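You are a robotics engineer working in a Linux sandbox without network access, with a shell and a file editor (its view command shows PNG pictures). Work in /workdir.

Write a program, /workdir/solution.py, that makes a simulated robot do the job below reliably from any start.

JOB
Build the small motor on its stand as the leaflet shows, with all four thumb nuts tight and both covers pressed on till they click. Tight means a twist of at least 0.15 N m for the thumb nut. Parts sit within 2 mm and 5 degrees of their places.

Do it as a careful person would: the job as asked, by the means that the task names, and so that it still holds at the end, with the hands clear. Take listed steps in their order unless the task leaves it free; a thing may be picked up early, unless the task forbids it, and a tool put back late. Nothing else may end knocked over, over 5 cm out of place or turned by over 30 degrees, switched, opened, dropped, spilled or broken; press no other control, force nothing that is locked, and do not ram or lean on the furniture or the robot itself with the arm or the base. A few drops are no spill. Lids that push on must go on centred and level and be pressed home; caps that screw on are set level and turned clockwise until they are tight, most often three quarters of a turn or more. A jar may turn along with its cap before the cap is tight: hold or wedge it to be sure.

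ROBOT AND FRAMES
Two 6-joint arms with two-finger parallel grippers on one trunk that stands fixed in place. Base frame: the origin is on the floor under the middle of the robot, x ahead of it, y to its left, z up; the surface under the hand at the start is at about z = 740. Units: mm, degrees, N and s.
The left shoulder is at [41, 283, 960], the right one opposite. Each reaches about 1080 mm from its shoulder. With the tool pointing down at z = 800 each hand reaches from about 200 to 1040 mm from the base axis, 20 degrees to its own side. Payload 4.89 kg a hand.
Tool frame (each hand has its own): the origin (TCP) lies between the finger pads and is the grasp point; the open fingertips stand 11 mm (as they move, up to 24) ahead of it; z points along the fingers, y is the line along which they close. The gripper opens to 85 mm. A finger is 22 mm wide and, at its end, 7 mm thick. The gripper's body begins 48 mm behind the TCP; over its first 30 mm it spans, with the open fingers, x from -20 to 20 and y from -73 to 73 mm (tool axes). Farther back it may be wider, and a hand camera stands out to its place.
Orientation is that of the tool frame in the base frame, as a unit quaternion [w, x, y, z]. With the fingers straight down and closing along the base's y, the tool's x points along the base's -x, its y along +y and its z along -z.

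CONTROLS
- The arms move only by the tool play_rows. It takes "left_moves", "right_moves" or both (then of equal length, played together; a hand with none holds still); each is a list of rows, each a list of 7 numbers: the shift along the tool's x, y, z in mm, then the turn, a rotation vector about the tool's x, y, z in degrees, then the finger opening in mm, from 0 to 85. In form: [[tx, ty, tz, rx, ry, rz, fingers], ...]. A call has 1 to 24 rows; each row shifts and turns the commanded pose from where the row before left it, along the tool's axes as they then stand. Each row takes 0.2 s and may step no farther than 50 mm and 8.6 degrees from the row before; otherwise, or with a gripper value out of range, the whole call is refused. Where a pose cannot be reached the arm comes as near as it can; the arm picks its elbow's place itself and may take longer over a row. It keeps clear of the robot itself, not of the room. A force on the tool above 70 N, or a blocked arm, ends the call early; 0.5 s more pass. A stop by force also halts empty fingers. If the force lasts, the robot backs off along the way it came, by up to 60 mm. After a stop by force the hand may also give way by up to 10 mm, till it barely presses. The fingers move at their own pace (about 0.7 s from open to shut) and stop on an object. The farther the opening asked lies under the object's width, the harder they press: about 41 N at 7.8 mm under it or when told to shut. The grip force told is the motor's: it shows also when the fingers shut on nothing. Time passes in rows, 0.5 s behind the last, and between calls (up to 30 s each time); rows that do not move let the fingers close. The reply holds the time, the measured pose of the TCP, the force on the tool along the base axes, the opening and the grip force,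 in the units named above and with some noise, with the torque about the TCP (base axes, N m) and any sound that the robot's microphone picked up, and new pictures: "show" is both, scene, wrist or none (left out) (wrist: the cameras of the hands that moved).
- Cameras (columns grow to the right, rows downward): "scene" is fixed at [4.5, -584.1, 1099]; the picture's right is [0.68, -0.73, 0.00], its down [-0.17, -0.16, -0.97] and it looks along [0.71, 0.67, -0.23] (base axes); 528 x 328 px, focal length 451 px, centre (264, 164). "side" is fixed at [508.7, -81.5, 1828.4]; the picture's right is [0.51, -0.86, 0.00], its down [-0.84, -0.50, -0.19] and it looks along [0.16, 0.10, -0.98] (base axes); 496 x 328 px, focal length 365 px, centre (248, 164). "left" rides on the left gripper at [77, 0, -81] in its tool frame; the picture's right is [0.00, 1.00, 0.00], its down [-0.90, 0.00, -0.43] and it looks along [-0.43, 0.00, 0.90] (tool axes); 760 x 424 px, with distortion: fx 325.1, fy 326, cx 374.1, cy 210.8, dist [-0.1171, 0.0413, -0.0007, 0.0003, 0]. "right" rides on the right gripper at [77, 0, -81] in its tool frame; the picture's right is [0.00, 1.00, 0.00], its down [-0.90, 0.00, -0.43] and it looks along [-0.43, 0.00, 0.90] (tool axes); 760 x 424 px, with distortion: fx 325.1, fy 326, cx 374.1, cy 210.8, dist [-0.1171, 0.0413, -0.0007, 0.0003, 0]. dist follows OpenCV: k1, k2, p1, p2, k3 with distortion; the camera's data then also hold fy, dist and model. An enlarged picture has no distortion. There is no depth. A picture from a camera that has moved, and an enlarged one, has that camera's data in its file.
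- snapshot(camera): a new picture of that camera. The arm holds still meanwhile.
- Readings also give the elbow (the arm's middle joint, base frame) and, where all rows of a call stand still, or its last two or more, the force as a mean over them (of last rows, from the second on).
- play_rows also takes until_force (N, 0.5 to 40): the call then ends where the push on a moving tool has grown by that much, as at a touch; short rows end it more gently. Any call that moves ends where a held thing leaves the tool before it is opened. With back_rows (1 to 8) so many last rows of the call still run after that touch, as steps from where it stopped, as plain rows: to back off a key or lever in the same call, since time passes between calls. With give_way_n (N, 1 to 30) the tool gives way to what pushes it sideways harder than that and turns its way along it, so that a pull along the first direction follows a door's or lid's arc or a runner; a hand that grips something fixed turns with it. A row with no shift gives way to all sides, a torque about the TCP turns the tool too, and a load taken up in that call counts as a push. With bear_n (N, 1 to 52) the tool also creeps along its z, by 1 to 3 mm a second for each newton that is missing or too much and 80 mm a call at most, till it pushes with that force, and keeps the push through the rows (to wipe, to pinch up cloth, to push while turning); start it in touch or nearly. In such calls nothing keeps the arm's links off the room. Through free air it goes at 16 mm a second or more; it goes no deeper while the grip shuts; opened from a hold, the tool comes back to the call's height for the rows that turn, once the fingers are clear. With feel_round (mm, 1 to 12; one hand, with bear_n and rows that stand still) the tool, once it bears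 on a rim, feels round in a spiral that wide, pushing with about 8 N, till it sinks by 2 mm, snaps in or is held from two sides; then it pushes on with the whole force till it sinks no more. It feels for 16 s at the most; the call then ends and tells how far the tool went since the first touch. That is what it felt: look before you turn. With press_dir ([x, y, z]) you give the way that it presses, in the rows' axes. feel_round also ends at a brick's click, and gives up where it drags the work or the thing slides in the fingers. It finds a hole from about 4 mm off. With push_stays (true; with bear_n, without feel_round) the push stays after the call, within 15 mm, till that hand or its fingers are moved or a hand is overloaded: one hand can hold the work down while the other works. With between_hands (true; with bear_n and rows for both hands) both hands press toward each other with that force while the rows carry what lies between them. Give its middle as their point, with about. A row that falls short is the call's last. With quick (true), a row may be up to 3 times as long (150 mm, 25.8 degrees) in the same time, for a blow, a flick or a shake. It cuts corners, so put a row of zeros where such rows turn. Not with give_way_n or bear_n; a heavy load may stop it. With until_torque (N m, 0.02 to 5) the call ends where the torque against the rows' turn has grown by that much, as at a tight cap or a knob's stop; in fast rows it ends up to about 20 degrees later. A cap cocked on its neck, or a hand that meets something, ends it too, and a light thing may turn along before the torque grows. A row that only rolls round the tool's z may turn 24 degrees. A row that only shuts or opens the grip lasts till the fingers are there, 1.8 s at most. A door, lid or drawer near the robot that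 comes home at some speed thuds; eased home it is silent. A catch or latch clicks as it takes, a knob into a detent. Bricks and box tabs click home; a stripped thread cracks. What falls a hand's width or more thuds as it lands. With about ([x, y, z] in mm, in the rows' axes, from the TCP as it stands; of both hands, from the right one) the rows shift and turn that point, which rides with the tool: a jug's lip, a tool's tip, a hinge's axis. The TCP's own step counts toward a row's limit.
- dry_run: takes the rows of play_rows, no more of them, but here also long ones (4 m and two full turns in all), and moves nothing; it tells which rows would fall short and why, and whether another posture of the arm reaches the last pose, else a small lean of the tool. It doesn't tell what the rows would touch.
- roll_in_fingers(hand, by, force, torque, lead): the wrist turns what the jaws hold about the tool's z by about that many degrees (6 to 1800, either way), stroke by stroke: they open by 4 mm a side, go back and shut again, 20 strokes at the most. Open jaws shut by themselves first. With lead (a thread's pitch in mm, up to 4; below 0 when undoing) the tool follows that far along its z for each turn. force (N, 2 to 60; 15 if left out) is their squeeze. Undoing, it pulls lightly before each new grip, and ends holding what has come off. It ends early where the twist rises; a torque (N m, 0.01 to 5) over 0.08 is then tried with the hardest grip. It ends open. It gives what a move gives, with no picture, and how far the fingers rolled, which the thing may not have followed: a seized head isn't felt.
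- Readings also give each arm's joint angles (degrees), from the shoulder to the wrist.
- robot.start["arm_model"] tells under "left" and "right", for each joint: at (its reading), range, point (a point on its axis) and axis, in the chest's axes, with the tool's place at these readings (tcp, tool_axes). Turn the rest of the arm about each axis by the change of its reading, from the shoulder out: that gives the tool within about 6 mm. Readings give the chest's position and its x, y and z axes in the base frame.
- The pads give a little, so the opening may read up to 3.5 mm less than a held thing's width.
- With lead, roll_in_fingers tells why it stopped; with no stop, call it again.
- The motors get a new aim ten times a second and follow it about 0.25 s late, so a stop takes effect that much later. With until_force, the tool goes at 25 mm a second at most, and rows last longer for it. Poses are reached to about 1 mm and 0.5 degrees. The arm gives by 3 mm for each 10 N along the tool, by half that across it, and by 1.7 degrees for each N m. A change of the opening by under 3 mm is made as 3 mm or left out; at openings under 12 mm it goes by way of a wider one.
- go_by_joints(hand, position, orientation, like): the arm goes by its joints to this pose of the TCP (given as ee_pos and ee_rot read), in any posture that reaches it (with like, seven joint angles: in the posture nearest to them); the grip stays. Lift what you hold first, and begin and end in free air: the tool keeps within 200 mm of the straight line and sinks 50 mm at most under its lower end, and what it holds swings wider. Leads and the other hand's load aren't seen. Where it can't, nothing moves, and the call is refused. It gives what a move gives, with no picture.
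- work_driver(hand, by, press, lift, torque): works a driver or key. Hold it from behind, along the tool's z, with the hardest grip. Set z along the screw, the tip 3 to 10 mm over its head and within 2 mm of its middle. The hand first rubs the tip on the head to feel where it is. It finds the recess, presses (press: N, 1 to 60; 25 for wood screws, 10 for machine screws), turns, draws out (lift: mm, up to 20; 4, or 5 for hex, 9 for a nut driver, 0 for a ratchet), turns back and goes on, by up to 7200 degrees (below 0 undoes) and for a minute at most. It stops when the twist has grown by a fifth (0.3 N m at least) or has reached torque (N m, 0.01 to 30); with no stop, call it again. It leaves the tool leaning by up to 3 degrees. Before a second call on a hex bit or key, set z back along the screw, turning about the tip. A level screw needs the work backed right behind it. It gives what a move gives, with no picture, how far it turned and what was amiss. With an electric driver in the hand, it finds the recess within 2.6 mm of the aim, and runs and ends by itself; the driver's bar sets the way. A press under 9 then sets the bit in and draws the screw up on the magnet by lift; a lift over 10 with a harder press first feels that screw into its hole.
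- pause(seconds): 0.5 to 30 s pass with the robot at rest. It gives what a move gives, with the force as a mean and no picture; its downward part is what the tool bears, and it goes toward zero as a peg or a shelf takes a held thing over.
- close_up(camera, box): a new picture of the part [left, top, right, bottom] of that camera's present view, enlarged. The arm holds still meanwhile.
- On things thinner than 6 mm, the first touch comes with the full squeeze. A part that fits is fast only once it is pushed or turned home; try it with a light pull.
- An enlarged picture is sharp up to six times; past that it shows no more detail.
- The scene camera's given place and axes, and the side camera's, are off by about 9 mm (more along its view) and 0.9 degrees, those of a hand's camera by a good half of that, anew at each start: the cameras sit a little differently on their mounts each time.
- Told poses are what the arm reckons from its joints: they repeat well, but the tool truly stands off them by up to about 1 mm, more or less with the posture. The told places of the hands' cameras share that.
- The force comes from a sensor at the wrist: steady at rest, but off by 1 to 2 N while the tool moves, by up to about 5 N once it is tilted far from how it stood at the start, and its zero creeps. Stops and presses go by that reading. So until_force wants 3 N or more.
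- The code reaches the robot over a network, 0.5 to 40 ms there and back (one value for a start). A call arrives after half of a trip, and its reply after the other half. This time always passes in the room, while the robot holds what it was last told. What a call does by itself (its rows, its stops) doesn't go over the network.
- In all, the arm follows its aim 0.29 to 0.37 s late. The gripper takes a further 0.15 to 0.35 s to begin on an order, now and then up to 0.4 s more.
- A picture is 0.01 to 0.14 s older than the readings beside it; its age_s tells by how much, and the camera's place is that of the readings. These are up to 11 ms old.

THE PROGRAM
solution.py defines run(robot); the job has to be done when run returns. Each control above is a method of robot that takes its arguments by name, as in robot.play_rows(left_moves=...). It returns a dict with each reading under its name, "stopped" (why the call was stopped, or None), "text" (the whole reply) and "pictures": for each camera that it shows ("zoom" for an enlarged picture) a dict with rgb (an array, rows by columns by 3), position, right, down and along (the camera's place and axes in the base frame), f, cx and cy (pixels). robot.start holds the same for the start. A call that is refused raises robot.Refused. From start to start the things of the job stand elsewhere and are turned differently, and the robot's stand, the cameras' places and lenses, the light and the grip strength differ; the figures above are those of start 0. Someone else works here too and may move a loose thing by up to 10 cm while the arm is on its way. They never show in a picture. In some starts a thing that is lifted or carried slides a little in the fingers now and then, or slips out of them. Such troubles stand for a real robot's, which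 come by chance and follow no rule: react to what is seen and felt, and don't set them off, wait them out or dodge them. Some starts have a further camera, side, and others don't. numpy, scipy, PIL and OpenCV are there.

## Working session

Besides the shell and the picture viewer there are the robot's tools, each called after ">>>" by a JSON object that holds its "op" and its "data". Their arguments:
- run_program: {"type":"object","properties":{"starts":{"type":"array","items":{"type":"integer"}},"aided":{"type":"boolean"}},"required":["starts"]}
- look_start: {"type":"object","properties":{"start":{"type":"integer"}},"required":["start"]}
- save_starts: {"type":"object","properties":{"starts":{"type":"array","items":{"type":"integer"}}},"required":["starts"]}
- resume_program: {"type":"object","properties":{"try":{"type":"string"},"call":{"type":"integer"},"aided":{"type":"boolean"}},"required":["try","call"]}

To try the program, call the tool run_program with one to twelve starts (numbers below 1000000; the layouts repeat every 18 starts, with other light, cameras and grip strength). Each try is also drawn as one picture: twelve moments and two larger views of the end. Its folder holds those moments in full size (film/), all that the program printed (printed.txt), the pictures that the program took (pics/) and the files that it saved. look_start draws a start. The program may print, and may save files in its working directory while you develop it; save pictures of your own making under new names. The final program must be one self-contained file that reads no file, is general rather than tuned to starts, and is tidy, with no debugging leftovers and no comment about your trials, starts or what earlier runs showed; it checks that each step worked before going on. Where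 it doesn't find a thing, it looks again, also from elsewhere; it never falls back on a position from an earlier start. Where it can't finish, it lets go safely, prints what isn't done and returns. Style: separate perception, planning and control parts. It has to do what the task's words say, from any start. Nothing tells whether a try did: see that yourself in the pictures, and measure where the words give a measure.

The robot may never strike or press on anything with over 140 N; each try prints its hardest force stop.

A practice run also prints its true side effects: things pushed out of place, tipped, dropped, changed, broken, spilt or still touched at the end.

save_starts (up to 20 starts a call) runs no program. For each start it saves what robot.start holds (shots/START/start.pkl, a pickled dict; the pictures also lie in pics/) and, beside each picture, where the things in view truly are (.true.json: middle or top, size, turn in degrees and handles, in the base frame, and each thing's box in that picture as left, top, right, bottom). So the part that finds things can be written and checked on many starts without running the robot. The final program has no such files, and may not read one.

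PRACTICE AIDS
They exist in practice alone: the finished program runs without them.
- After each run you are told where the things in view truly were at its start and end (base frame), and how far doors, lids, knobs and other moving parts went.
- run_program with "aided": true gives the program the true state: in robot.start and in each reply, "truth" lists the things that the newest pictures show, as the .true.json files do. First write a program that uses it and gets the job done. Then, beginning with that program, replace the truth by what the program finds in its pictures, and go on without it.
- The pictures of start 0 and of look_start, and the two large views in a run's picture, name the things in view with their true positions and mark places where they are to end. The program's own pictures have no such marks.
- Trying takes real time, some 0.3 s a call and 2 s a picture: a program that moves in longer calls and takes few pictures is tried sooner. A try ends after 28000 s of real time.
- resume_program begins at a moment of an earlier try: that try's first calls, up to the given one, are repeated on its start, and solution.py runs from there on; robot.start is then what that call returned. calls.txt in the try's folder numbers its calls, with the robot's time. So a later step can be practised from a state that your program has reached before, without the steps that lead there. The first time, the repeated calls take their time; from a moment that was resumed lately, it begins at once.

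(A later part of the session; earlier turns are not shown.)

```bash
cd /workdir && cat dev/src/10_geometry.py dev/src/20_models.py
```

```text
"""Builds the small motor on its stand, step by step as its leaflet shows.

Perception fits edge models of the parts to pictures of the hand cameras, planning picks the arm
and the grip for each part, and control moves the arms and feels each part home.
Units: mm, degrees, N, in the robot's base frame unless said otherwise.
"""
import contextlib
import copy
import functools
import itertools
from dataclasses import dataclass, replace

import cv2
import numpy as np
from scipy import ndimage
from scipy.spatial.transform import Rotation

# =================================================================================================
# Geometry
# =================================================================================================

UP = np.array([0.0, 0.0, 1.0])
TABLE_Z = 740.0


def vec(*values):
    return np.array(values, float)


def turn(x=0.0, y=0.0, z=0.0):
    """The rotation matrix of a rotation vector given in degrees."""
    return cv2.Rodrigues(np.radians(vec(x, y, z)))[0]


def turn_vector(R):
    return np.degrees(Rotation.from_matrix(R).as_rotvec())


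def wrap(angle, period=360.0):
    return (angle + period / 2) % period - period / 2


def unit(v):
    return v / np.maximum(np.linalg.norm(v, axis=-1, keepdims=True), 1e-9)


def angle_between(A, B):
    return float(np.linalg.norm(turn_vector(A.T @ B)))


def squared(R, axis, boxy):
    """The axes R of a box or a cylinder, turned so that it lies flat against a plane across the parent's given axis."""
    normal = R[axis]
    flat = np.trunc(normal / np.abs(normal).max()) if boxy or abs(normal[2]) > 0.7 else unit(normal * (1, 1, 0))
    about = np.cross(flat, normal)
    return R @ turn(*unit(about) * np.degrees(np.arcsin(np.linalg.norm(about))))


def first_of(options):
    return next(filter(None, options), None)


class Pose:
    """A frame: its origin p and its axes, the columns of R."""

    def __init__(self, p=(0, 0, 0), R=None):
        self.p = np.array(p, float)
        self.R = np.eye(3) if R is None else R

    def __matmul__(self, other):
        return Pose(self.apply(other.p), self.R @ other.R)

    def apply(self, points):
        return np.asarray(points, float) @ self.R.T + self.p

    def local(self, points):
        return (np.asarray(points, float) - self.p) @ self.R

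    def inverse(self):
        return Pose(-self.p @ self.R, self.R.T)

    def shifted(self, shift):
        return Pose(self.p + shift, self.R)

    def raised(self, height):
        return self.shifted(UP * height)

    def nudged(self, step):
        """Shifted by step[:3] and turned by step[3:] about its origin, along the parent's axes."""
        return Pose(self.p + step[:3], turn(*step[3:6]) @ self.R)

    @property
    def yaw(self):
        return float(np.degrees(np.arctan2(self.R[1, 0], self.R[0, 0])))

    @property
    def tilt(self):
        return float(np.degrees(np.arccos(np.clip(self.R[2, 2], -1, 1))))


def upright(p, yaw=0.0):
    return Pose(p, turn(z=yaw))


def hand_down(yaw=0.0, lean=0.0):
    """Tool axes with the fingers down, the camera looking toward yaw and the tips leant that way."""
    return turn(z=yaw) @ turn(y=180.0 - lean)


def hand_yaw(R):
    return float(np.degrees(np.arctan2(-R[0, 1], R[1, 1])))


def fingertip(opening):
    """How far the fingertips stand ahead of the TCP; the linkage swings them out as they shut."""
    return np.sqrt(57.5 ** 2 - (opening / 2 - 5.5) ** 2) - 33.0


# =================================================================================================
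# Shapes: solids that know their own edges and what they hide
# =================================================================================================

def ring(radius, z, at=(0, 0), arc=(0, 360)):
    """Points and tangents along a level circle."""
    count = int(np.clip(radius * 5, 28, 110) * (arc[1] - arc[0]) / 360) + 1
    a = np.radians(arc[0] + (arc[1] - arc[0]) * (np.arange(count) + 0.5) / count)
    c, s = np.cos(a), np.sin(a)
    return np.column_stack([at[0] + radius * c, at[1] + radius * s, z + 0 * a, -s, c, 0 * a])


def line(a, b, spacing=1.5):
    """Points and tangents along a straight edge."""
    a, b = vec(*a), vec(*b)
    count = max(3, int(np.linalg.norm(b - a) / spacing))
    t = (np.arange(count)[:, None] + 0.5) / count
    return np.hstack([a + t * (b - a), np.tile(unit(b - a), (count, 1))])


def frame(half_x, half_y, z, at=(0, 0), corner=0.0, spacing=1.5):
    """Points and tangents round a level rectangle, with rounded corners if they are large."""
    x, y, edges = half_x - corner, half_y - corner, []
    for s in (-1, 1):
        edges.append(line((at[0] - x, at[1] + s * half_y, z), (at[0] + x, at[1] + s * half_y, z), spacing))
        edges.append(line((at[0] + s * half_x, at[1] - y, z), (at[0] + s * half_x, at[1] + y, z), spacing))
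    if corner > 3:
        for k, (sx, sy) in enumerate([(1, 1), (-1, 1), (-1, -1), (1, -1)]):
            edges.append(ring(corner, z, (at[0] + sx * x, at[1] + sy * y), (90 * k, 90 * k + 90)))
    return np.vstack(edges)


def prism_distance(across, z, low, high):
    """Signed distance to an upright prism, given the signed distance to its section."""
    along = np.maximum(low - z, z - high)
    return np.hypot(np.maximum(across, 0), np.maximum(along, 0)) + np.minimum(np.maximum(across, along), 0)


@dataclass
class Tube:
    """An upright cylinder, perhaps bored; with outline, its two sides count as edges."""
    radius: float
    low: float
    high: float
    bore: float = 0.0
    at: tuple = (0.0, 0.0)
    outline: bool = False

    def distance(self, p):
        r = np.hypot(p[..., 0] - self.at[0], p[..., 1] - self.at[1])
        across = np.maximum(r - self.radius, self.bore - r) if self.bore else r - self.radius
        return prism_distance(across, p[..., 2], self.low, self.high)

    def hull(self):
        return np.vstack([ring(self.radius, z, self.at)[::2, :3] for z in (self.low, self.high)])

    def sides(self, eye):
        d = eye[:2] - self.at
        if not self.outline or np.hypot(*d) < self.radius + 8:
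            return []
        toward, half = np.arctan2(d[1], d[0]), np.arccos(self.radius / np.hypot(*d))
        feet = [self.at + self.radius * vec(np.cos(a), np.sin(a)) for a in (toward - half, toward + half)]
        spacing = max(0.6, (self.high - self.low) / 24)
        return [line((*f, self.low + 0.8), (*f, self.high - 0.8), spacing) for f in feet]


@dataclass
class Block:
    """An upright box, its upright edges rounded by corner."""
    half_x: float
    half_y: float
    low: float
    high: float
    at: tuple = (0.0, 0.0)
    corner: float = 0.0

    def distance(self, p):
        dx = np.abs(p[..., 0] - self.at[0]) - self.half_x + self.corner
        dy = np.abs(p[..., 1] - self.at[1]) - self.half_y + self.corner
        across = np.hypot(np.maximum(dx, 0), np.maximum(dy, 0)) + np.minimum(np.maximum(dx, dy), 0)
        return prism_distance(across - self.corner, p[..., 2], self.low, self.high)

    def hull(self):
        return np.array(list(itertools.product((self.at[0] - self.half_x, self.at[0] + self.half_x),
                                               (self.at[1] - self.half_y, self.at[1] + self.half_y),
                                               (self.low, self.high))), float)

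    def sides(self, eye):
        return []


class Shape:
    """Edges to look for in a picture, the solids that may hide them or stand in the way, and the underside's edges."""

    def __init__(self, edges=(), solids=(), under=()):
        self.edges, self.solids, self.under = list(edges), list(solids), list(under)

    def samples(self, eye):
        sides = [edge for solid in self.solids for edge in solid.sides(eye)]
        return np.vstack(self.edges + sides + (self.under if eye[2] < 0 else []))

    def distance(self, points):
        return np.min([solid.distance(points) for solid in self.solids], axis=0)

# =================================================================================================
# Models of the parts, the fixtures and the hand. A part's origin is the middle of its foot.
# =================================================================================================

MAT, BLACK, GREY, GOLD, RED, BLUE, GREEN, UNKNOWN = range(8)


def annulus(inner, outer, z):
    """Points spread over a level ring or disc."""
    return np.vstack([ring(r, z)[::3, :3] for r in np.linspace(inner, outer, 3)])


def panel(half_x, half_y, z, at=(0, 0)):
    """Points spread over a level rectangle."""
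    return np.array([(at[0] + x, at[1] + y, z) for x in np.linspace(-half_x, half_x, 7)
                     for y in np.linspace(-half_y, half_y, 7)])


def wall(radius, low, high):
    """Points spread over the side of a cylinder."""
    return np.vstack([ring(radius, z)[::3, :3] for z in np.linspace(low, high, 3)])


def surround(half_x, half_y=None):
    """Points on the bench round a part."""
    return (ring(half_x, 0)[::2] if half_y is None else frame(half_x, half_y, 0, spacing=5))[:, :3]


def mark(face, half_u, half_v, is_dark):
    """Points over a patterned face, the way it looks, and which of the points are dark."""
    u, v = np.mgrid[-half_u:half_u + 0.1:0.6, -half_v:half_v + 0.1:0.6].reshape(2, -1)
    return face.apply(np.column_stack([u, v, 0 * u])), face.R[:, 2], is_dark(u, v)


def side_marks(half_y, half_u, half_v, is_dark):
    """The same pattern in the middle of both long faces of a box 26 mm high."""
    faces = [upright((0, 0, 13), yaw) @ Pose((0, -half_y, 0), turn(x=90)) for yaw in (0, 180)]
    return [mark(face, half_u, half_v, is_dark) for face in faces]


def box_shape(half_x, half_y, height, more=(), under=()):
    posts = [line((x, y, 1), (x, y, height - 1)) for x in (-half_x + 0.15, half_x - 0.15)
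             for y in (-half_y + 0.15, half_y - 0.15)]
    rims = [frame(half_x - 0.1, half_y - 0.1, z, corner=0.8, spacing=0.8) for z in (0.2, height - 0.2)]
    return Shape(rims + posts + list(more), [Block(half_x, half_y, 0, height)], under)


@dataclass(eq=False)
class Kind:
    """A kind of part: how it looks and how it is held."""
    name: str
    count: int
    shape: Shape
    height: float
    radius: float  # of the circle that holds its footprint
    patches: list  # (points, colours, least share of the points that show one of the colours)
    widths: tuple  # between the pads, for a grip along its x and along its y; one value if round
    depth: float  # how far below its top the fingertips go where there is room
    period: float = 0.0  # the turn after which its outline repeats; 0 if round

    @property
    def bulk(self):
        """About how wide it looks, whichever way it lies."""
        return 1.15 * (self.radius ** 2 * self.height * (2.0 if self.period else np.pi)) ** (1 / 3)

    @property
    def middle(self):
        return UP * self.height / 2

    def corners(self):
        return np.vstack([solid.hull() for solid in self.shape.solids])

    @property
    def size(self):
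        return np.ptp(self.corners, axis=0)

    def around(self, middle, R):
        """The pose, turned by R, that has the part's middle at this point."""
        return Pose(middle - R @ self.middle, R)

    def lowest(self, pose):
        return pose.apply(self.corners)[:, 2].min()

    def highest(self, pose):
        return pose.apply(self.corners)[:, 2].max()


RODS = [(35.0, 35.0), (35.0, -35.0), (-35.0, -35.0), (-35.0, 35.0)]
SCREWS = [(x, y) for x in (-6, 0, 6) for y in (-4, 4)]

BLOCK = Kind("terminal block", 1, box_shape(10, 9, 24, [ring(2, 24.6, at)[::2] for at in SCREWS]), 24.8, 13.5,
             [(frame(8.7, 7.7, 24)[:, :3], (GREEN,), 0.45),
              (np.array([(*at, 24.6) for at in SCREWS]), (GREY, MAT), 0.3), (surround(15, 14), (MAT,), 0.5)],
             (20.0, 18.0), 17.0, 180.0)
CAPACITOR = Kind("capacitor", 1, box_shape(13, 9, 26), 26.0, 16.0,
                 [(panel(11, 7, 26), (GOLD,), 0.9), (frame(13.2, 9.2, 22, spacing=3)[:, :3], (GOLD,), 0.0),
                  (surround(18, 14), (MAT,), 0.5)], (26.0, 18.0), 17.0, 180.0)
LID = Kind("terminal box lid", 1, box_shape(29.6, 14.3, 26, under=[frame(27.7, 12.3, 0, spacing=1.5)]), 26.0, 33.0,
           [(panel(27, 12, 26), (GREY,), 0.9), (surround(35, 20), (MAT,), 0.6)], (59.2, 28.6), 16.0, 180.0)
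BEARING = Kind("bearing", 2,
               Shape([ring(13.25, 9.6), ring(8.5, 9.6), ring(6.75, 10), ring(15.3, 10), ring(16, 9.2),
                      ring(16, 0.7)], [Tube(16, 0, 9.6, 6.1)], [ring(r, 0) for r in (6.75, 8.5, 13.25)]), 10.0, 16.0,
               [(annulus(10, 12, 10), (RED,), 0.6), (annulus(1, 4, 10), (BLACK, MAT, GREY), 0.6),
                (surround(22), (MAT,), 0.5)], (32.0,), 8.0)
STATOR = Kind("stator", 1,
              Shape([ring(37, 62.7), ring(39.7, 63), ring(20.4, 46)],
                    [Tube(41, 0, 60, 37.2), Tube(39.8, 0, 62.8, 37.2), Tube(37, 0, 46, 20.5), Tube(33, 46, 57, 24)]),
              64.0, 42.0,
              [(ring(38, 62.8)[:, :3], (BLUE,), 0.4), (annulus(26, 30, 58), (RED, GOLD, GREY, BLACK), 0.7),
               (surround(50), (MAT,), 0.5)], (82.5,), 24.0)
ROTOR = Kind("rotor", 1,
             Shape([ring(3.9, 132), ring(5, 130.8), ring(5.9, 114.4), ring(8.5, 94.2), ring(16.5, 82.1),
                    ring(20, 76), ring(19.9, 45)],
                   [Tube(5, 114, 131, outline=True), Tube(6, 94, 114, outline=True),
                    Tube(8.6, 82, 94, outline=True), Tube(16.5, 41, 82), Tube(20, 45, 76, outline=True),
                    Tube(6, 0, 40, outline=True)], [ring(6, 1), ring(8.5, 39.5), ring(16.5, 40.5)]), 132.0, 20.0,
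             [(annulus(10.5, 15.5, 82.3), (GREY,), 0.7), (wall(20.3, 50, 72), (BLACK, GREY, MAT), 0.0),
              (ring(24, 77)[::2, :3], (MAT,), 0.5), (annulus(1, 3, 132), (GREY, BLACK), 0.0)], (10.0,), 15.0)
SHIELD = Kind("rear end shield", 1,
              Shape([frame(44, 44, 11, corner=8, spacing=2), frame(44, 44, 3, corner=8, spacing=3),
                     ring(6.8, 21.6), ring(19.9, 23), ring(20.6, 22)] + [ring(2.7, 11, at) for at in RODS],
                    [Block(44, 44, 3, 11, corner=8), Tube(20.6, 11, 22.5, 6.9), Tube(35.4, 0, 3, 33.7)],
                    [ring(35.4, 0), ring(33.7, 0), ring(16.1, 3)] + [ring(2.7, 3, at) for at in RODS]), 23.0, 59.0,
              [(frame(39, 39, 11, corner=14, spacing=4)[:, :3], (GREY,), 0.85), (annulus(10, 18, 23), (GREY,), 0.8),
               (annulus(0.5, 3, 22), (BLACK, MAT), 0.3), (surround(51, 51), (MAT,), 0.6)], (41.0, 41.0), 10.0, 90.0)
SLEEVE = Kind("spacer sleeve", 4,
              Shape([ring(6.1, 12), ring(6.45, 11.5), ring(2.85, 11.2), ring(6.45, 0.4)],
                    [Tube(6.45, 0, 11.7, 2.9, outline=True)], [ring(2.85, 0.8), ring(6.1, 0)]), 12.0, 6.5,
              [(annulus(1, 4.5, 12), (BLACK,), 0.8), (wall(6.6, 4, 9), (BLACK,), 0.0),
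               (surround(11.5), (MAT,), 0.7)], (12.9,), 9.0)
NUT = Kind("thumb nut", 4,
           Shape([ring(2.85, 9.1), ring(3.55, 10), ring(10.2, 10), ring(10.7, 9.3), ring(10.7, 0.5)],
                 [Tube(10.7, 0, 9.6, 2.9, outline=True)], [ring(3.55, 0), ring(10.2, 0)]), 10.0, 11.0,
           [(annulus(5, 9, 10), (GOLD,), 0.8), (surround(15.5), (MAT,), 0.7)], (21.4,), 8.0)
WHEEL = Kind("encoder wheel", 1,
             Shape([ring(5.05, 13.4), ring(8.4, 14), ring(9, 13.3), ring(16.9, 1.5), ring(9, 1.5)],
                   [Tube(9, 1.5, 13.6, 5.1, outline=True), Tube(17, 0, 1.5, 5.1)],
                   [ring(5.05, 0), ring(16.9, 0)]), 14.0, 17.0,
             [(annulus(6.3, 7.7, 14), (GOLD,), 0.6), (annulus(11, 15.5, 1.5), (GREY, BLACK), 0.6),
              (surround(22), (MAT,), 0.5)], (18.0,), 10.0)
COVER = Kind("encoder cover", 1,
             Shape([ring(21.9, 36.3), ring(23.45, 34.8), ring(23.45, 0.6)], [Tube(23.45, 0.5, 35, outline=True)],
                   [ring(21.1, 0)]), 36.0, 23.5,
             [(annulus(4, 20, 36), (BLACK, GREY), 0.85), (wall(23.7, 6, 30), (BLACK,), 0.0),
              (surround(30), (MAT,), 0.6)],
             (46.9,), 19.0)
KINDS = [STATOR, SHIELD, ROTOR, COVER, LID, CAPACITOR, BEARING, WHEEL, BLOCK, NUT, SLEEVE]
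BOXES = (BLOCK, CAPACITOR, LID)
EITHER_WAY_UP = (BEARING, STATOR, SLEEVE)  # a nut looks so too, but its thread only takes with its top up
WAISTS = {SLEEVE: 8.5, NUT: 6.5, BEARING: 6.5, WHEEL: 0.75, ROTOR: 61.0}  # where a lying part is held, if off its middle

# What tells a fallen part's top from its foot: screws, the words of a label, a warning sign, an open mouth.
WORDS = [(-7.3, 3.1, 1.3), (-2.4, 3.1, 1.5), (4.75, 3.1, 3.45), (-3.2, -3.4, 4.7), (5.4, -3.4, 1.8)]
COVER_RIM = ring(22.3, 0)[:, :3]
MARKS = {
    BLOCK: [mark(Pose(UP * 24.4), 8.4, 6.6, lambda u, v: np.all([np.hypot(u - a, v - b) > 2 for a, b in SCREWS], 0))],
    CAPACITOR: side_marks(9, 9.6, 6.6,
                          lambda u, v: np.any([(abs(u - a) < half) & (abs(v - b) < 2.1) for a, b, half in WORDS], 0)),
    LID: side_marks(14.3, 8.4, 7.2, lambda u, v: (v > -6.8) & (abs(u) < 0.58 * (6.7 - v))),
    COVER: [(np.vstack([0.87 * COVER_RIM, COVER_RIM]), -UP, np.repeat([True, False], len(COVER_RIM)))]}

# The stand's origin is the middle of the front end shield's upper face; the terminal box lies toward -x.
STAND_HEIGHT = 44.4
BOX_X = -72.1
ROD_TOP = 96.0
ROD_SOLIDS = [Tube(2.5, 0, ROD_TOP - 1.5, at=at, outline=True) for at in RODS]
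BASE_PLATE, FRONT_PLATE = Block(95, 75, -STAND_HEIGHT, -34.4, (-25, 0)), Block(44, 44, -8, 0, corner=8)
BOLTS = [Tube(6, -34.4, -30.5, at=(x, y)) for x in (-110, 60) for y in (-65, 65)]
STAND = Shape([frame(44, 44, 0, corner=8, spacing=2), ring(7.1, 0), ring(17.05, 7.5), ring(19.9, 7.4),
               ring(35.4, 2.5)] + [ring(1.6, ROD_TOP - 0.2, at) for at in RODS],
              [BASE_PLATE, Block(51, 51, -STAND_HEIGHT, -3), FRONT_PLATE, Tube(20, 0, 7.4, 16.5),
               Block(15, 30, -8, 0, (BOX_X, 0)), Block(12, 27.4, 0, 8.7, (BOX_X, 0))] + ROD_SOLIDS + BOLTS)
PLAIN = [BASE_PLATE, FRONT_PLATE, SHIELD.shape.solids[0]]  # on their tops a fallen part stands out
ROD_TIP = Shape([ring(1.6, 12.0 - 0.2)], [Tube(1.6, 0, 11.5)])  # in the frame of a nut that is home
PITCH = 0.8
MOTOR_BOUNDS = Block(48, 48, -5, ROD_TOP).hull()
STAND_PATCHES = [(annulus(22, 40, 0), (GREY,), 0.8), (panel(7, 22, 8, (BOX_X, 0)), (BLACK,), 0.6),
                 (np.vstack([panel(1, 8, -3, (47.5 * s, 38 * t)) for s in (-1, 1) for t in (-1, 1)]
                            + [panel(8, 1, -3, (38 * s, 47.5 * t)) for s in (-1, 1) for t in (-1, 1)]),
                  (RED, GOLD), 0.4)]

POST = Kind("rotor rest", 1,
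            Shape([ring(6, 43.3), ring(16, 43.3), frame(30, 30, 3)], [Tube(16, 0, 43, 6), Block(30, 30, 0, 3)]),
            43.3, 43.0,
            [(annulus(8.5, 14, 43.3), (GREY,), 0.8), (frame(25, 25, 3, spacing=4)[:, :3], (GREY,), 0.8),
             (annulus(0.5, 3, 43.3), (BLACK, MAT), 0.3), (surround(36, 36), (MAT,), 0.5)], (32.0,), 0.0, 90.0)

# The leaflet is a tent; its origin is the middle of the foot of its front, which leans back along +x.
LEAFLET_FRONT = Pose(R=turn(y=30.0))
LEAFLET_SHEET = Shape([], [Block(3, 217, -5, 312, (3, 0))])
LEAFLET_FLOOR = Shape([], [Block(150, 217, 0, 8, (160, 0))])
LEAFLET_PATCHES = [
    (LEAFLET_FRONT.apply([(0, y, 4) for y in range(-205, 206, 10)]), (GREY,), 0.6),
    (LEAFLET_FRONT.apply([(0, y, z) for y in (-208, 208) for z in range(10, 120, 8)]), (GREY,), 0.6),
    (LEAFLET_FRONT.apply([(0, y, z) for y in range(-200, 201, 25) for z in (20, 45, 70)]), (GREY,), 0.5),
    (np.array([(-7.0, y, 0) for y in range(-225, 226, 10)]), (MAT,), 0.6),
    (np.array([(x, y, 0.0) for x in (0, 4, 8, 12) for y in (-230, -224, 224, 230)]), (MAT,), 0.0)]

CAMERA_MOUNT = Pose((77.0, 0.0, -81.0), turn(y=-25.5) @ turn(z=90.0))  # in the tool frame, as told


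def hand_solids(opening):
    """The gripper's pads, finger links, body and camera, in the tool frame."""
    half, tip, solids = opening / 2, fingertip(opening), []
    for s in (-1, 1):
        solids += [Block(11, 3.75, tip - 37.5, tip, (0, s * (half + 3.75))),
                   Block(8, 4, tip - 38, tip - 7, (0, s * (half + 11))),
                   Block(14, 15, tip - 58, tip - 37, (0, s * (half + 17)))]
    reach = max(half + 32, 62)
    return solids + [Block(20, max(half + 14, 22), -70, tip - 39), Block(14, reach, -100, tip - 52),
                     Block(20, 43, -100, -66), Tube(39, -150, -92), Block(14, 20, -115, -80, (-40, 0)),
                     Block(17, 16, -108, -73, (79, 0)), Block(18, 12, -118, -92, (50, 0))]


def pad_shape(opening):
    """The bright side faces of the two pads, as the hand's own camera sees them."""
    half, tip, edges = opening / 2, fingertip(opening), []
    for s in (-1, 1):
        edges += [line((11, s * (half + y), tip - 34), (11, s * (half + y), tip - 6), 1.0) for y in (1.55, 6.8)]
        edges += [line((11, s * (half + 2), tip - z), (11, s * (half + 6.4), tip - z), 0.4) for z in (2.25, 36.3)]
    return Shape(edges, [Block(1, 1, -1, 0)])
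```

```bash
cd /workdir && cat dev/src/50_control.py
```

```text
# =================================================================================================
# Control: one arm with its gripper and camera
# =================================================================================================

STILL = np.zeros(6)


class Trouble(Exception):
    """A step went wrong in a way that may be put right."""


class Stuck(Exception):
    """The job can't go on."""


@dataclass
class Load:
    """A part in the fingers."""
    kind: Kind
    grip: Grip
    source: Pose  # where it was taken from
    gripped: Pose  # its pose in the tool frame when it was gripped, or when it last slid
    view: View  # the picture of it then
    support: float  # how well its edges matched that picture
    doubtful: bool = False  # whether it has slid, or met the bench early


class Arm:
    def __init__(self, robot, side):
        self.robot, self.side = robot, side
        self.lens = robot.start["pictures"][side]
        self.mount = Pose()  # the camera's true pose against its told one
        self.bias = np.zeros(3)  # the TCP as the camera's data tell it, against the arm's reading
        self.stand = None  # the stand as this arm sees it
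        self.load = None
        self.snaps = 0  # how many snaps were heard
        self.chance = np.random.default_rng(0)
        self.take(robot.start)
        self.opening = min(self.width, 85.0)
        self.view(self.lens)

    def take(self, reply):
        w, x, y, z = reply[f"{self.side}_ee_rot"]
        self.reading = Pose(reply[f"{self.side}_ee_pos"], Rotation.from_quat([x, y, z, w]).as_matrix())
        self.force = vec(*reply[f"{self.side}_ft_force"])
        self.torque = vec(*reply[f"{self.side}_wrist_torque"])
        self.width = reply[f"{self.side}_width"]
        self.snaps += any(sound in reply["text"].partition("heard:")[2] for sound in ("snap", "click"))
        return reply

    @property
    def tool(self):
        return self.reading.shifted(self.bias)

    @property
    def level(self):
        """The bench top's height as this arm sees it."""
        return self.stand.p[2] - STAND_HEIGHT

    def above(self, tool):
        return self.tool.p[2] - tool.p[2]

    # ---- moving

    def play(self, rows, **options):
        """Plays rows of shift, turn and perhaps opening; returns why they were stopped, or None."""
        for first in range(0, len(rows), 24):
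            moves = [[float(v) for v in (*row, self.opening)[:7]] for row in rows[first:first + 24]]
            stopped = self.take(self.robot.play_rows(**{f"{self.side}_moves": moves}, **options))["stopped"]
            if self.load and (self.width < self.load.grip.width - 6 or "left the tool" in (stopped or "")):
                self.load = None
                raise Trouble("it slipped out of the fingers")
            if stopped:
                return stopped
        return None

    def wait(self, rows=2, **options):
        return self.play([STILL] * rows, **options)

    def move(self, *targets, step=45.0, rest=1, **options):
        """Moves the tool through free air straight from target to target, by at most step mm a row."""
        here, rows = self.tool, []
        for target in targets:
            distance = np.linalg.norm(target.p - here.p)
            for pose in way(self.side, here, target, lambda swing: int(max(distance / step, swing / 8.4)) + 1):
                rows.append(row_between(here, pose))
                here = pose
        stopped = self.play(rows + [STILL] * rest, **options)
        if stopped and np.linalg.norm(self.tool.p - here.p) > 2.5:
            raise Trouble("something was in the way")

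    def shift(self, shift, step=45.0, **options):
        """Shifts the commanded pose along the base axes, whatever the tool bears against."""
        count = int(np.linalg.norm(shift) / step) + 1
        return self.play([np.concatenate([self.tool.R.T @ shift / count, np.zeros(3)])] * count, **options)

    def descend(self, target, clear):
        """Goes down to a target, and feels its way over the last so many mm."""
        if self.above(target) > clear + 10:
            self.move(target.raised(clear), step=30, rest=0)
        self.move(target, step=5, until_force=8)

    def rise(self):
        if self.tool.p[2] < HOVER_Z - 3:
            self.shift(UP * (HOVER_Z - self.tool.p[2]), 30)

    def settle(self, target, within=0.35, tries=6):
        """The joints move in small steps, so the tool is nudged until it happens to stand close enough."""
        for k in range(tries):
            miss = target.p - self.tool.p
            twist = turn_vector(self.tool.R.T @ target.R)
            if np.linalg.norm(miss) > 6 or np.linalg.norm(twist) > 4:
                raise Trouble("the arm doesn't get there")
            if np.hypot(*miss[:2]) < within and abs(miss[2]) < 1.0 and np.linalg.norm(twist) < 0.4:
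                return
            gain, dither = (1.0, 0.0) if k == 0 else (0.6, 0.06)
            twist = gain * twist + dither * self.chance.normal(size=3)
            self.play([np.concatenate([gain * self.tool.R.T @ miss, twist])])

    def set_opening(self, opening, rest=0):
        self.opening, self.load = float(np.clip(opening, 0, 85)), None
        self.wait(1 + rest)

    def grasp(self, grip, pose, standing):
        """Shuts the fingers on a part, and sees how it lies between them."""
        kind = grip.kind
        self.set_opening(0)
        note(" shut", self.width, self.force, self.tool.p - grip.tool(pose).p)
        if abs(self.width - grip.width) > 3.5:
            self.set_opening(grip.opening)
            raise Trouble("the fingers missed it")
        held = self.tool.inverse() @ pose
        held = kind.around(held.apply(kind.middle) * (1, 0, 1) + (0, grip.aside, 0), squared(held.R, 1, kind in BOXES))
        spread = (1, 0.3, 0.4, 0, 0, 1.5 * bool(kind.period)) if standing else (1.2, 0.3, 1.2, 0, 1, 0)
        view = self.look_at(hull(kind, self.tool @ held), 10)
        fit = fit_in_hand(view, kind, held, grip.pivot, spread)
        note(" gripped", fit.values, fit.support, fit.count)
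        grip.held = fit.pose
        self.load = Load(kind, grip, pose, fit.pose, view, fit.support)

    # ---- working by feel

    def lower(self, distance, step, force):
        """Goes straight down; returns whether it met something with that force."""
        return self.shift(-UP * distance, step, until_force=force) is not None

    def touch_down(self, tool):
        """Goes down till the load bears on something, at about this pose."""
        try:
            self.descend(tool.raised(6), 70)
        except Trouble:
            if self.load is None:
                raise
        else:
            self.lower(12, 1.5, 4)

    def slide_home(self, tool, seat, feel_round):
        """Lowers the load from over its seat's entry, pushing a little harder where it catches; is it home?"""
        forces = list(seat.pushes)
        floor = seat.rest - (5 if seat.firm else 0)
        for height, step in ((max(seat.entry - 3, floor), 1.5), (seat.rest + 3, 4.0), (floor, 1.5)):
            while self.above(tool) > height + 0.8 and self.lower(self.above(tool) - height, step, forces[0]):
                note("   touch", forces[0], self.tool.p - tool.p, self.force)
                if self.above(tool) < seat.rest + seat.slack:
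                    return self.above(tool) > seat.rest - 3
                if len(forces) > 1:
                    forces.pop(0)
                elif feel_round:
                    feel_round = False
                    self.wait(3, bear_n=8, feel_round=3, press_dir=[float(v) for v in -self.tool.R[2]])
                    note("   felt round", self.tool.p - tool.p, self.force)
                else:
                    return False
            note("   stage", height, self.tool.p - tool.p, self.force)
        return seat.rest - 3 < self.above(tool) < seat.rest + seat.slack

    def press(self, limit, through=None):
        """Presses straight down, harder step by step, till something snaps or the push has reached the limit.

        Where two fingertips bear apart, the hand rolls so that their push goes through the given point.
        """
        free_force, free_torque, snaps, steps = self.force, self.torque, self.snaps, [STILL]
        R = self.tool.R
        self.lower(18, 1.5, 4)
        for _ in range(16):
            force, torque = self.force - free_force, self.torque - free_torque
            note("   press", force, torque, self.tool.p, self.snaps - snaps)
            if self.snaps > snaps or force[2] > limit - 2:
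                break
            push = UP * min(max(force[2], 0) + 11, limit)
            roll = 0.0 if through is None else 1.6 * (torque - np.cross(through - self.tool.p, push) / 1000) @ R[:, 0]
            steps.append(vec(*R.T @ ((force - push) * (0.12, 0.12, 0.36)), np.clip(roll, -2, 2), 0, 0))
            self.play(steps[-1:])
        lowest = self.tool
        self.play([-np.sum(steps, 0) / 3] * 3)
        return lowest

    def screw(self, stroke, angle, step, twist, hard):
        """Turns a nut clockwise, swing by swing; returns whether it withstood so many N m.

        A light grip does for a nut that runs free, but slides round one that bears.
        """
        wide = self.opening
        for swing in stroke.swings(angle, step):
            free, yaw = self.torque[2], hand_yaw(self.tool.R)
            self.set_opening(0 if hard else stroke.grip.width - 3.5)
            if abs(self.width - stroke.grip.width) > 3:
                self.set_opening(wide)
                raise Trouble("the fingers missed it")
            stopped = self.play(stroke.rows(swing, step), until_torque=min(twist, 0.18))
            note("   swing", swing, "yaw", hand_yaw(self.tool.R), stopped and stopped[:14], self.force, self.torque, free, self.width)
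            if stopped and any(self.twist_on(stroke) - free > twist for _ in range(8)):
                self.twist_on(stroke)
                self.set_opening(wide)
                return True
            self.opening = wide
            self.play([STILL] + stroke.rows(-max(wrap(yaw - hand_yaw(self.tool.R) - 170) + 170, 0.1), 24.0))
        return False

    def twist_on(self, stroke):
        """Turns a little farther and tells the twist that then stays."""
        self.play(stroke.rows(2.5, 2.5))
        note("   on", self.force, self.torque)
        return self.torque[2]

    def comes_off(self):
        """Whether what lies between the fingers follows a light pull; it is left where it was."""
        wide, start = self.opening, self.tool
        self.set_opening(0)
        fast = self.shift(UP * 4, 0.5, until_force=4)
        self.move(start, step=2)
        self.set_opening(wide)
        return not fast

    # ---- looking

    def view(self, picture):
        view = View(picture, self.mount)
        view.tool = view.told @ CAMERA_MOUNT.inverse()
        view.screens = [(Shape([], hand_solids(self.width)[:8]), view.tool)]
        self.bias = view.tool.p - self.reading.p
        return view

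    def snapshot(self):
        return self.view(self.robot.snapshot(camera=self.side)["pictures"][self.side])

    def close_up(self, box):
        return self.view(self.robot.close_up(camera=self.side, box=[int(v) for v in box])["pictures"]["zoom"])

    def overview(self):
        return self.close_up((140, 0, 620, 268))

    def present_view(self):
        """The camera as it now stands, without a new picture."""
        view = View(self.lens)
        view.pose = self.tool @ CAMERA_MOUNT @ self.mount
        return view

    def faces(self, point):
        view = self.present_view()
        return view.shows(view.project(point), 15)

    def look_at(self, points, margin=6.0):
        """An enlarged picture that shows these points and so many mm around them."""
        view = self.present_view()
        pixels, size = view.project(points), vec(*view.rgb.shape[1::-1])
        low, high = pixels.min(0), pixels.max(0)
        share = np.clip(((high - low + 2 * margin * view.scale(np.mean(points, 0))) / size).max(), 1 / 5.5, 0.95)
        corner = np.clip((low + high - share * size) / 2, 0, size - share * size)
        return self.close_up([*corner, *(corner + share * size)])
```

```bash
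cd /workdir && cat dev/src/60_scout.py
```

```text
# =================================================================================================
# The job: what is known of the bench
# =================================================================================================

class Bench:
    def __init__(self):
        self.stand = self.leaflet = self.post = None
        self.loose = []
        self.fitted = []  # the seats that have their parts
        self.letdowns = []  # the points that were looked at or reached for in vain

    def motor(self, stand, without=None):
        return [(STAND, stand)] + [(seat.kind.shape, seat.pose(stand)) for seat in self.fitted if seat is not without]

    def fixtures(self, without=None):
        things = self.motor(self.stand, without) if self.stand else []
        if self.leaflet:
            things += [(LEAFLET_SHEET, self.leaflet @ LEAFLET_FRONT), (LEAFLET_FLOOR, self.leaflet)]
        return things + ([(POST.shape, self.post)] if self.post else [])

    def obstacles(self, without=None):
        return self.fixtures(without) + [(part.kind.shape, part.pose) for part in self.loose if part is not without]

    def wanted(self, kind):
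        return kind.count - sum(seat.kind is kind for seat in self.fitted)

    def likeliest(self, kind):
        """The loose parts of a kind, no more of them than there can be."""
        return sorted((part for part in self.loose if part.kind is kind), key=lambda p: -p.score)[:self.wanted(kind)]

    def missing(self):
        return [kind for kind in KINDS if len(self.likeliest(kind)) < self.wanted(kind)]

    def next_seat(self):
        return first_of(seat for seat in SEATS if seat not in self.fitted)

    def letdowns_near(self, point, radius):
        return sum(np.linalg.norm((other - point)[:2]) < radius for other in self.letdowns)

    def forget(self, view):
        """Forgets the parts that a wide picture shows to have gone."""
        view = among(view, self.fixtures())
        colours = colour_map(view)
        self.loose = [part for part in self.loose if not has_gone(view, colours, part)]

    def survey(self, view):
        """Takes in a wide picture of the bench as it is at first, with all parts upright."""
        self.forget(view)
        for seen in detect(among(view, self.fixtures()), KINDS + [POST] * (self.post is None)):
            known = [p for p in self.loose if np.linalg.norm((p.pose.p - seen.pose.p)[:2]) < 6 + p.kind.radius / 2]
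            if seen.kind is POST:
                self.post = seen.pose
            elif all(seen.score > part.score for part in known):
                self.loose = [part for part in self.loose if part not in known] + [seen]

    def clues(self, view):
        """(kind, middle) for each place in a wide picture where a missing part may be."""
        self.forget(view)
        things = self.fixtures() + [(kind.shape, part.pose) for kind in KINDS for part in self.likeliest(kind)]
        standing = [(part.kind, part.middle) for part in detect(among(view, things), self.missing())]
        return standing + [(kind, middle) for kind in self.missing() for middle in strays(view, things, kind)[:3]]

    def add(self, part):
        """Takes in a part that has been seen closely; it may lie in the seat that is to be filled next."""
        seat = self.next_seat()
        if seat.kind is part.kind and seat.holds(part.pose, self.stand):
            self.fitted.append(seat)
        else:
            self.loose.append(part)

    def reject(self, seat):
        """A nut that sits on its rod without the thread taking it is upside down, and counts as loose again."""
        self.fitted.remove(seat)
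        self.loose.append(Part(NUT, upended(NUT, seat.pose(self.stand)), 1.0))


# =================================================================================================
# The job: getting about and looking
# =================================================================================================

LOOKOUTS = [(-30, 140, 35), (-30, -140, -35), (-30, -420, 35), (-30, 420, -35), (-220, -150, 0), (-220, 150, 0),
            (130, -280, -35), (130, 280, 35), (-220, -440, -35), (-220, 440, 35), (130, -520, 0), (130, 520, 0),
            (-20, 200, -80), (-20, -200, 80), (-100, 0, 0), (-60, -700, -20), (-60, 700, 20)]  # x, y from the stand; yaw
AXES = np.vstack([np.eye(3), -np.eye(3)])


class Scout:
    """Takes the empty hands about, and keeps what is known of the bench up to date with their cameras."""

    def __init__(self, robot):
        self.arms = {side: Arm(robot, side) for side in SIDES}
        self.arm = self.arms["left"]  # the one at work
        self.bench = Bench()

    def go(self, arm, target):
        """Rises and goes to a pose at a safe height, by the front of the bench if the straight way isn't clear."""
        arm.rise()
        if passable(arm.side, arm.tool, target, 85.0, self.bench.fixtures()):
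            arm.move(target)
        else:
            arm.move(Pose((640, (arm.tool.p[1] + target.p[1]) / 2, 1000), hand_down()), target)

    def park(self, arm):
        home = Pose((560, 640 * SIDES[arm.side], 1000), hand_down())
        if np.linalg.norm(arm.tool.p - home.p) > 30:
            self.go(arm, home)

    def travel(self, side, target, opening=85.0):
        """Sets a hand to work at a pose at a safe height, with the other one out of the way."""
        for other in self.arms.values():
            if other.side != side:
                self.park(other)
        self.arm = self.arms[side]
        self.arm.rise()
        self.arm.opening = opening
        self.go(self.arm, target)
        return self.arm

    def hover(self, side, tool, opening):
        return self.travel(side, tool.raised(max(HOVER_Z - tool.p[2], 15)), opening)

    def look_from(self, side, spot, height, yaw=0.0):
        """Brings a hand as near to this place as it may go."""
        place, shoulder = vec(*spot[:2], height), vec(60, 420 * SIDES[side], height)
        for back, lean in itertools.product(range(0, 600, 20), (0.0, 8.0)):
            tool = Pose(place + back * unit(shoulder - place), hand_down(yaw, lean))
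            if reaches(side, tool, 10) and clearance(side, tool, 85, self.bench.fixtures()) > 20:
                return self.travel(side, tool)
        raise Trouble("there is no place to look from")

    def sides(self, spot=None):
        """The handier hand first: the one on a spot's side of the bench, else the one at work."""
        aside = 0 if spot is None else spot[1] - self.bench.stand.p[1]
        handier = self.arm.side if abs(aside) < 160 else "left" if aside > 0 else "right"
        return sorted(SIDES, key=lambda side: side != handier)

    def look_round(self, spot, yaw=0.0):
        return self.look_from(self.sides(spot)[0], spot, 1030, yaw).overview()

    def lookouts(self):
        return [(self.bench.stand.p + (x, y, 0), yaw) for x, y, yaw in LOOKOUTS]

    # ---- getting to know the bench

    def find_stand(self):
        found = [find_stand(arm.view(arm.lens)) for arm in self.arms.values()]
        for spot in [(720, 100), (800, -50), (800, 250), (600, 100)]:
            if max(score for score, _ in found) < 0.85:
                found.append(find_stand(self.travel("left", Pose((*spot, 1060), hand_down(0, 8))).snapshot()))
        score, stand = max(found, key=lambda f: f[0])
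        note("stand", score, stand)
        if score < 0.7:
            raise Stuck("the stand isn't to be seen")
        return stand

    def calibrate(self, arm):
        """Finds how the camera truly sits on the hand, from its own pads and the stand; and so the stand."""
        pads, views, guess = [], [], self.bench.stand
        for opening in (85.0, 12.0):
            if abs(arm.width - opening) > 1:
                arm.set_opening(opening, rest=2)
            view = arm.close_up((190, 205, 570, 417))
            view.screens = []
            pads.append((view, pad_shape(arm.width)))
        arm.mount = fit_mount(pads)
        for yaw in (30 * SIDES[arm.side], -30 * SIDES[arm.side]):
            self.look_from(arm.side, guess.p + (10, 0, 0), 950, yaw)
            if not views:
                guess = locate_stand(arm.look_at(guess.apply(MOTOR_BOUNDS), 40), guess)
            views.append(arm.look_at(guess.apply(MOTOR_BOUNDS), 8))
        support, arm.mount, arm.stand = fit_mount_and_stand(pads, views, arm.mount, guess)
        note("joint", arm.side, arm.mount, support, arm.stand)
        return support

    def get_ready(self):
        """Finds the stand, the cameras' true places, the leaflet and the loose parts."""
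        bench, views = self.bench, []
        bench.stand = self.find_stand()
        for side, dy in (("right", -270), ("left", 290)):
            own = [self.look_from(side, bench.stand.p + (dx, dy, 0), 1060).overview() for dx in (-130, 70)]
            if not any(self.calibrate(self.arm) > least for least in (0.75, 0.7, 0.55)):
                raise Stuck("the stand isn't seen clearly")
            for view in own:
                view.pose = view.told @ self.arm.mount
            bench.stand, views = self.arm.stand.raised(TABLE_Z - self.arm.level), views + own
        views.append(self.look_from("left", bench.stand.p + (70, 0, 0), 1060).overview())
        bench.leaflet = find_leaflet(self.arm.snapshot(), bench.stand)[1]
        note("leaflet", bench.stand.local(bench.leaflet.p), bench.leaflet.yaw)
        views.append(self.look_from("left", bench.stand.p + (-130, 0, 0), 1060).overview())
        for view in reversed(views):
            bench.survey(view)
        for spot, yaw in self.lookouts()[:8]:
            if bench.missing():
                bench.survey(self.look_round(spot, yaw))
        note("post", bench.post, "parts", [(p.kind, p.pose.p[:2].round(), p.score) for p in bench.loose])
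        if bench.missing():
            self.seek(bench.stand.p)

    # ---- finding a part again

    def inspect(self, kind, point, least=0.45, up=UP):
        """Looks at a point from several sides; returns whether a part of this kind was found to lie there."""
        bench, seat = self.bench, self.bench.next_seat()
        others = [part for part in bench.loose if np.linalg.norm(part.middle - point) > 10]
        things = bench.fixtures() + [(part.kind.shape, part.pose) for part in others]
        posts = {side: [plan_view(side, point, 8 + kind.bulk / 2, bearings, things) for bearings in BEARINGS]
                 for side in self.sides(point)}
        side = min(posts, key=lambda s: posts[s].count(None))
        box = point + 0.9 * kind.bulk * AXES
        views = [self.travel(side, tool).look_at(box, 10) for tool in filter(None, posts[side])]
        if len(views) < 2:
            views.append(self.look_from(side, point, point[2] + 200).look_at(box, 10))
        seated = seat.pose(self.arm.stand).raised(seat.rest / 2)
        guesses = [seated] * bool(seat.kind is kind and np.linalg.norm(seated.apply(kind.middle) - point) < 25)
        fit = fit_fallen([among(view, things) for view in views], kind, point, guesses)
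        note(" inspected", kind, point, len(views), "views", fit and (fit.pose, fit.pose.tilt, fit.support, fit.count, convinces(fit, views, kind, least)))
        if fit is None or not convinces(fit, views, kind, least):
            bench.letdowns.append(point)
            return False
        bench.loose = others
        pose = at_rest(kind, fit.pose.shifted(bench.stand.p - self.arm.stand.p), bench.stand, up)
        bench.add(Part(kind, pose, 1.0))
        note("  ->", "seated" if seat in bench.fitted else (bench.loose[-1].pose, bench.loose[-1].pose.tilt, bench.loose[-1].stands))
        return True

    def seek(self, spot, patience=3, least=0.45):
        """Looks round a spot, and then from one place after another till every part is accounted for."""
        bench, seat = self.bench, self.bench.next_seat()
        lookouts = sorted(self.lookouts(), key=lambda lookout: np.linalg.norm((lookout[0] - spot)[:2]))
        for number, (place, yaw) in enumerate([(spot, 0.0)] + lookouts):
            clues = bench.clues(self.look_round(place, yaw))
            note("looked", place[:2], "missing", bench.missing(), "clues", [(k, p.round()) for k, p in clues])
            if number == 4 and seat:
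                clues.append((seat.kind, seat.middle(bench.stand)))
            for kind, point in clues:
                if kind in bench.missing() and bench.letdowns_near(point, 15) < patience:
                    self.inspect(kind, point, least)
            if not bench.missing():
                return

    # ---- close looks

    def see_motor(self, otherwise):
        """The stand's frame as the front end shield now lies in it, seen from where the hand is."""
        arm = self.arm
        view = arm.look_at(arm.stand.apply(MOTOR_BOUNDS), 8)
        if arm.load:
            view = among(view, [(arm.load.kind.shape, view.tool @ arm.load.grip.held)])
        fit = fit_motor(view, self.bench.fitted, arm.stand, (1, 1, 0.5, 0, 0, 0.3))
        note(" motor", fit.values, fit.support, fit.count)
        return fit.pose if fit.count > 100 and fit.support > 0.5 else otherwise

    def see_load(self):
        """Finds the held part's pose in the fingers anew; returns whether it has slid or swung there.

        A new pose counts only if it doesn't match the earlier picture as well.
        """
        arm, load = self.arm, self.arm.load
        view = arm.look_at(hull(load.kind, arm.tool @ load.gripped), 10)
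        fit = refit_in_hand(view, load.kind, load.gripped, load.grip.pivot)
        note(" load", fit.values, fit.support, fit.count)
        load.grip.held = fit.pose
        if fit.support < 0.8 * load.support or np.linalg.norm(fit.values[:3]) > 0.8:
            wide = search_in_hand(view, load.kind, load.gripped, load.grip.pivot)
            earlier = refit_in_hand(load.view, load.kind, wide.pose, load.grip.pivot)
            note(" load, wide", load.gripped.inverse() @ wide.pose, wide.support, wide.count, "earlier", earlier.support, load.support)
            if wide.support > fit.support + 0.08 and earlier.support < load.support - 0.12:
                load.grip.held = load.gripped = wide.pose
                load.view, load.support, load.doubtful = view, wide.support, True
                return True
        return False

    def see_seated(self, seat):
        """How far above its place a part stands on the motor; None if it isn't seen there."""
        stand = self.see_motor(self.arm.stand)
        place = seat.pose(stand)
        view = among(self.arm.look_at(hull(seat.kind, place), 12), self.bench.motor(stand, without=seat))
        fit = fit_seated(view, seat.kind, place, seat.entry)
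        note(" seated", fit.pose.p - place.p, fit.values[5], fit.support, fit.count)
        return fit.pose.p[2] - place.p[2] if fit.support > seat.clarity else None

    def verify(self, seat):
        """Looks whether a part lies in its seat; if it is found to lie otherwise, it counts as loose again."""
        bench, height = self.bench, self.see_seated(seat)
        if height is None or not seat.allows(height):
            note("DOUBT", seat.kind)
            bench.fitted.remove(seat)
            if not self.inspect(seat.kind, seat.middle(bench.stand)):
                self.seek(seat.middle(bench.stand))
            if seat not in bench.fitted and seat.kind in bench.missing():
                bench.fitted.append(seat)
```

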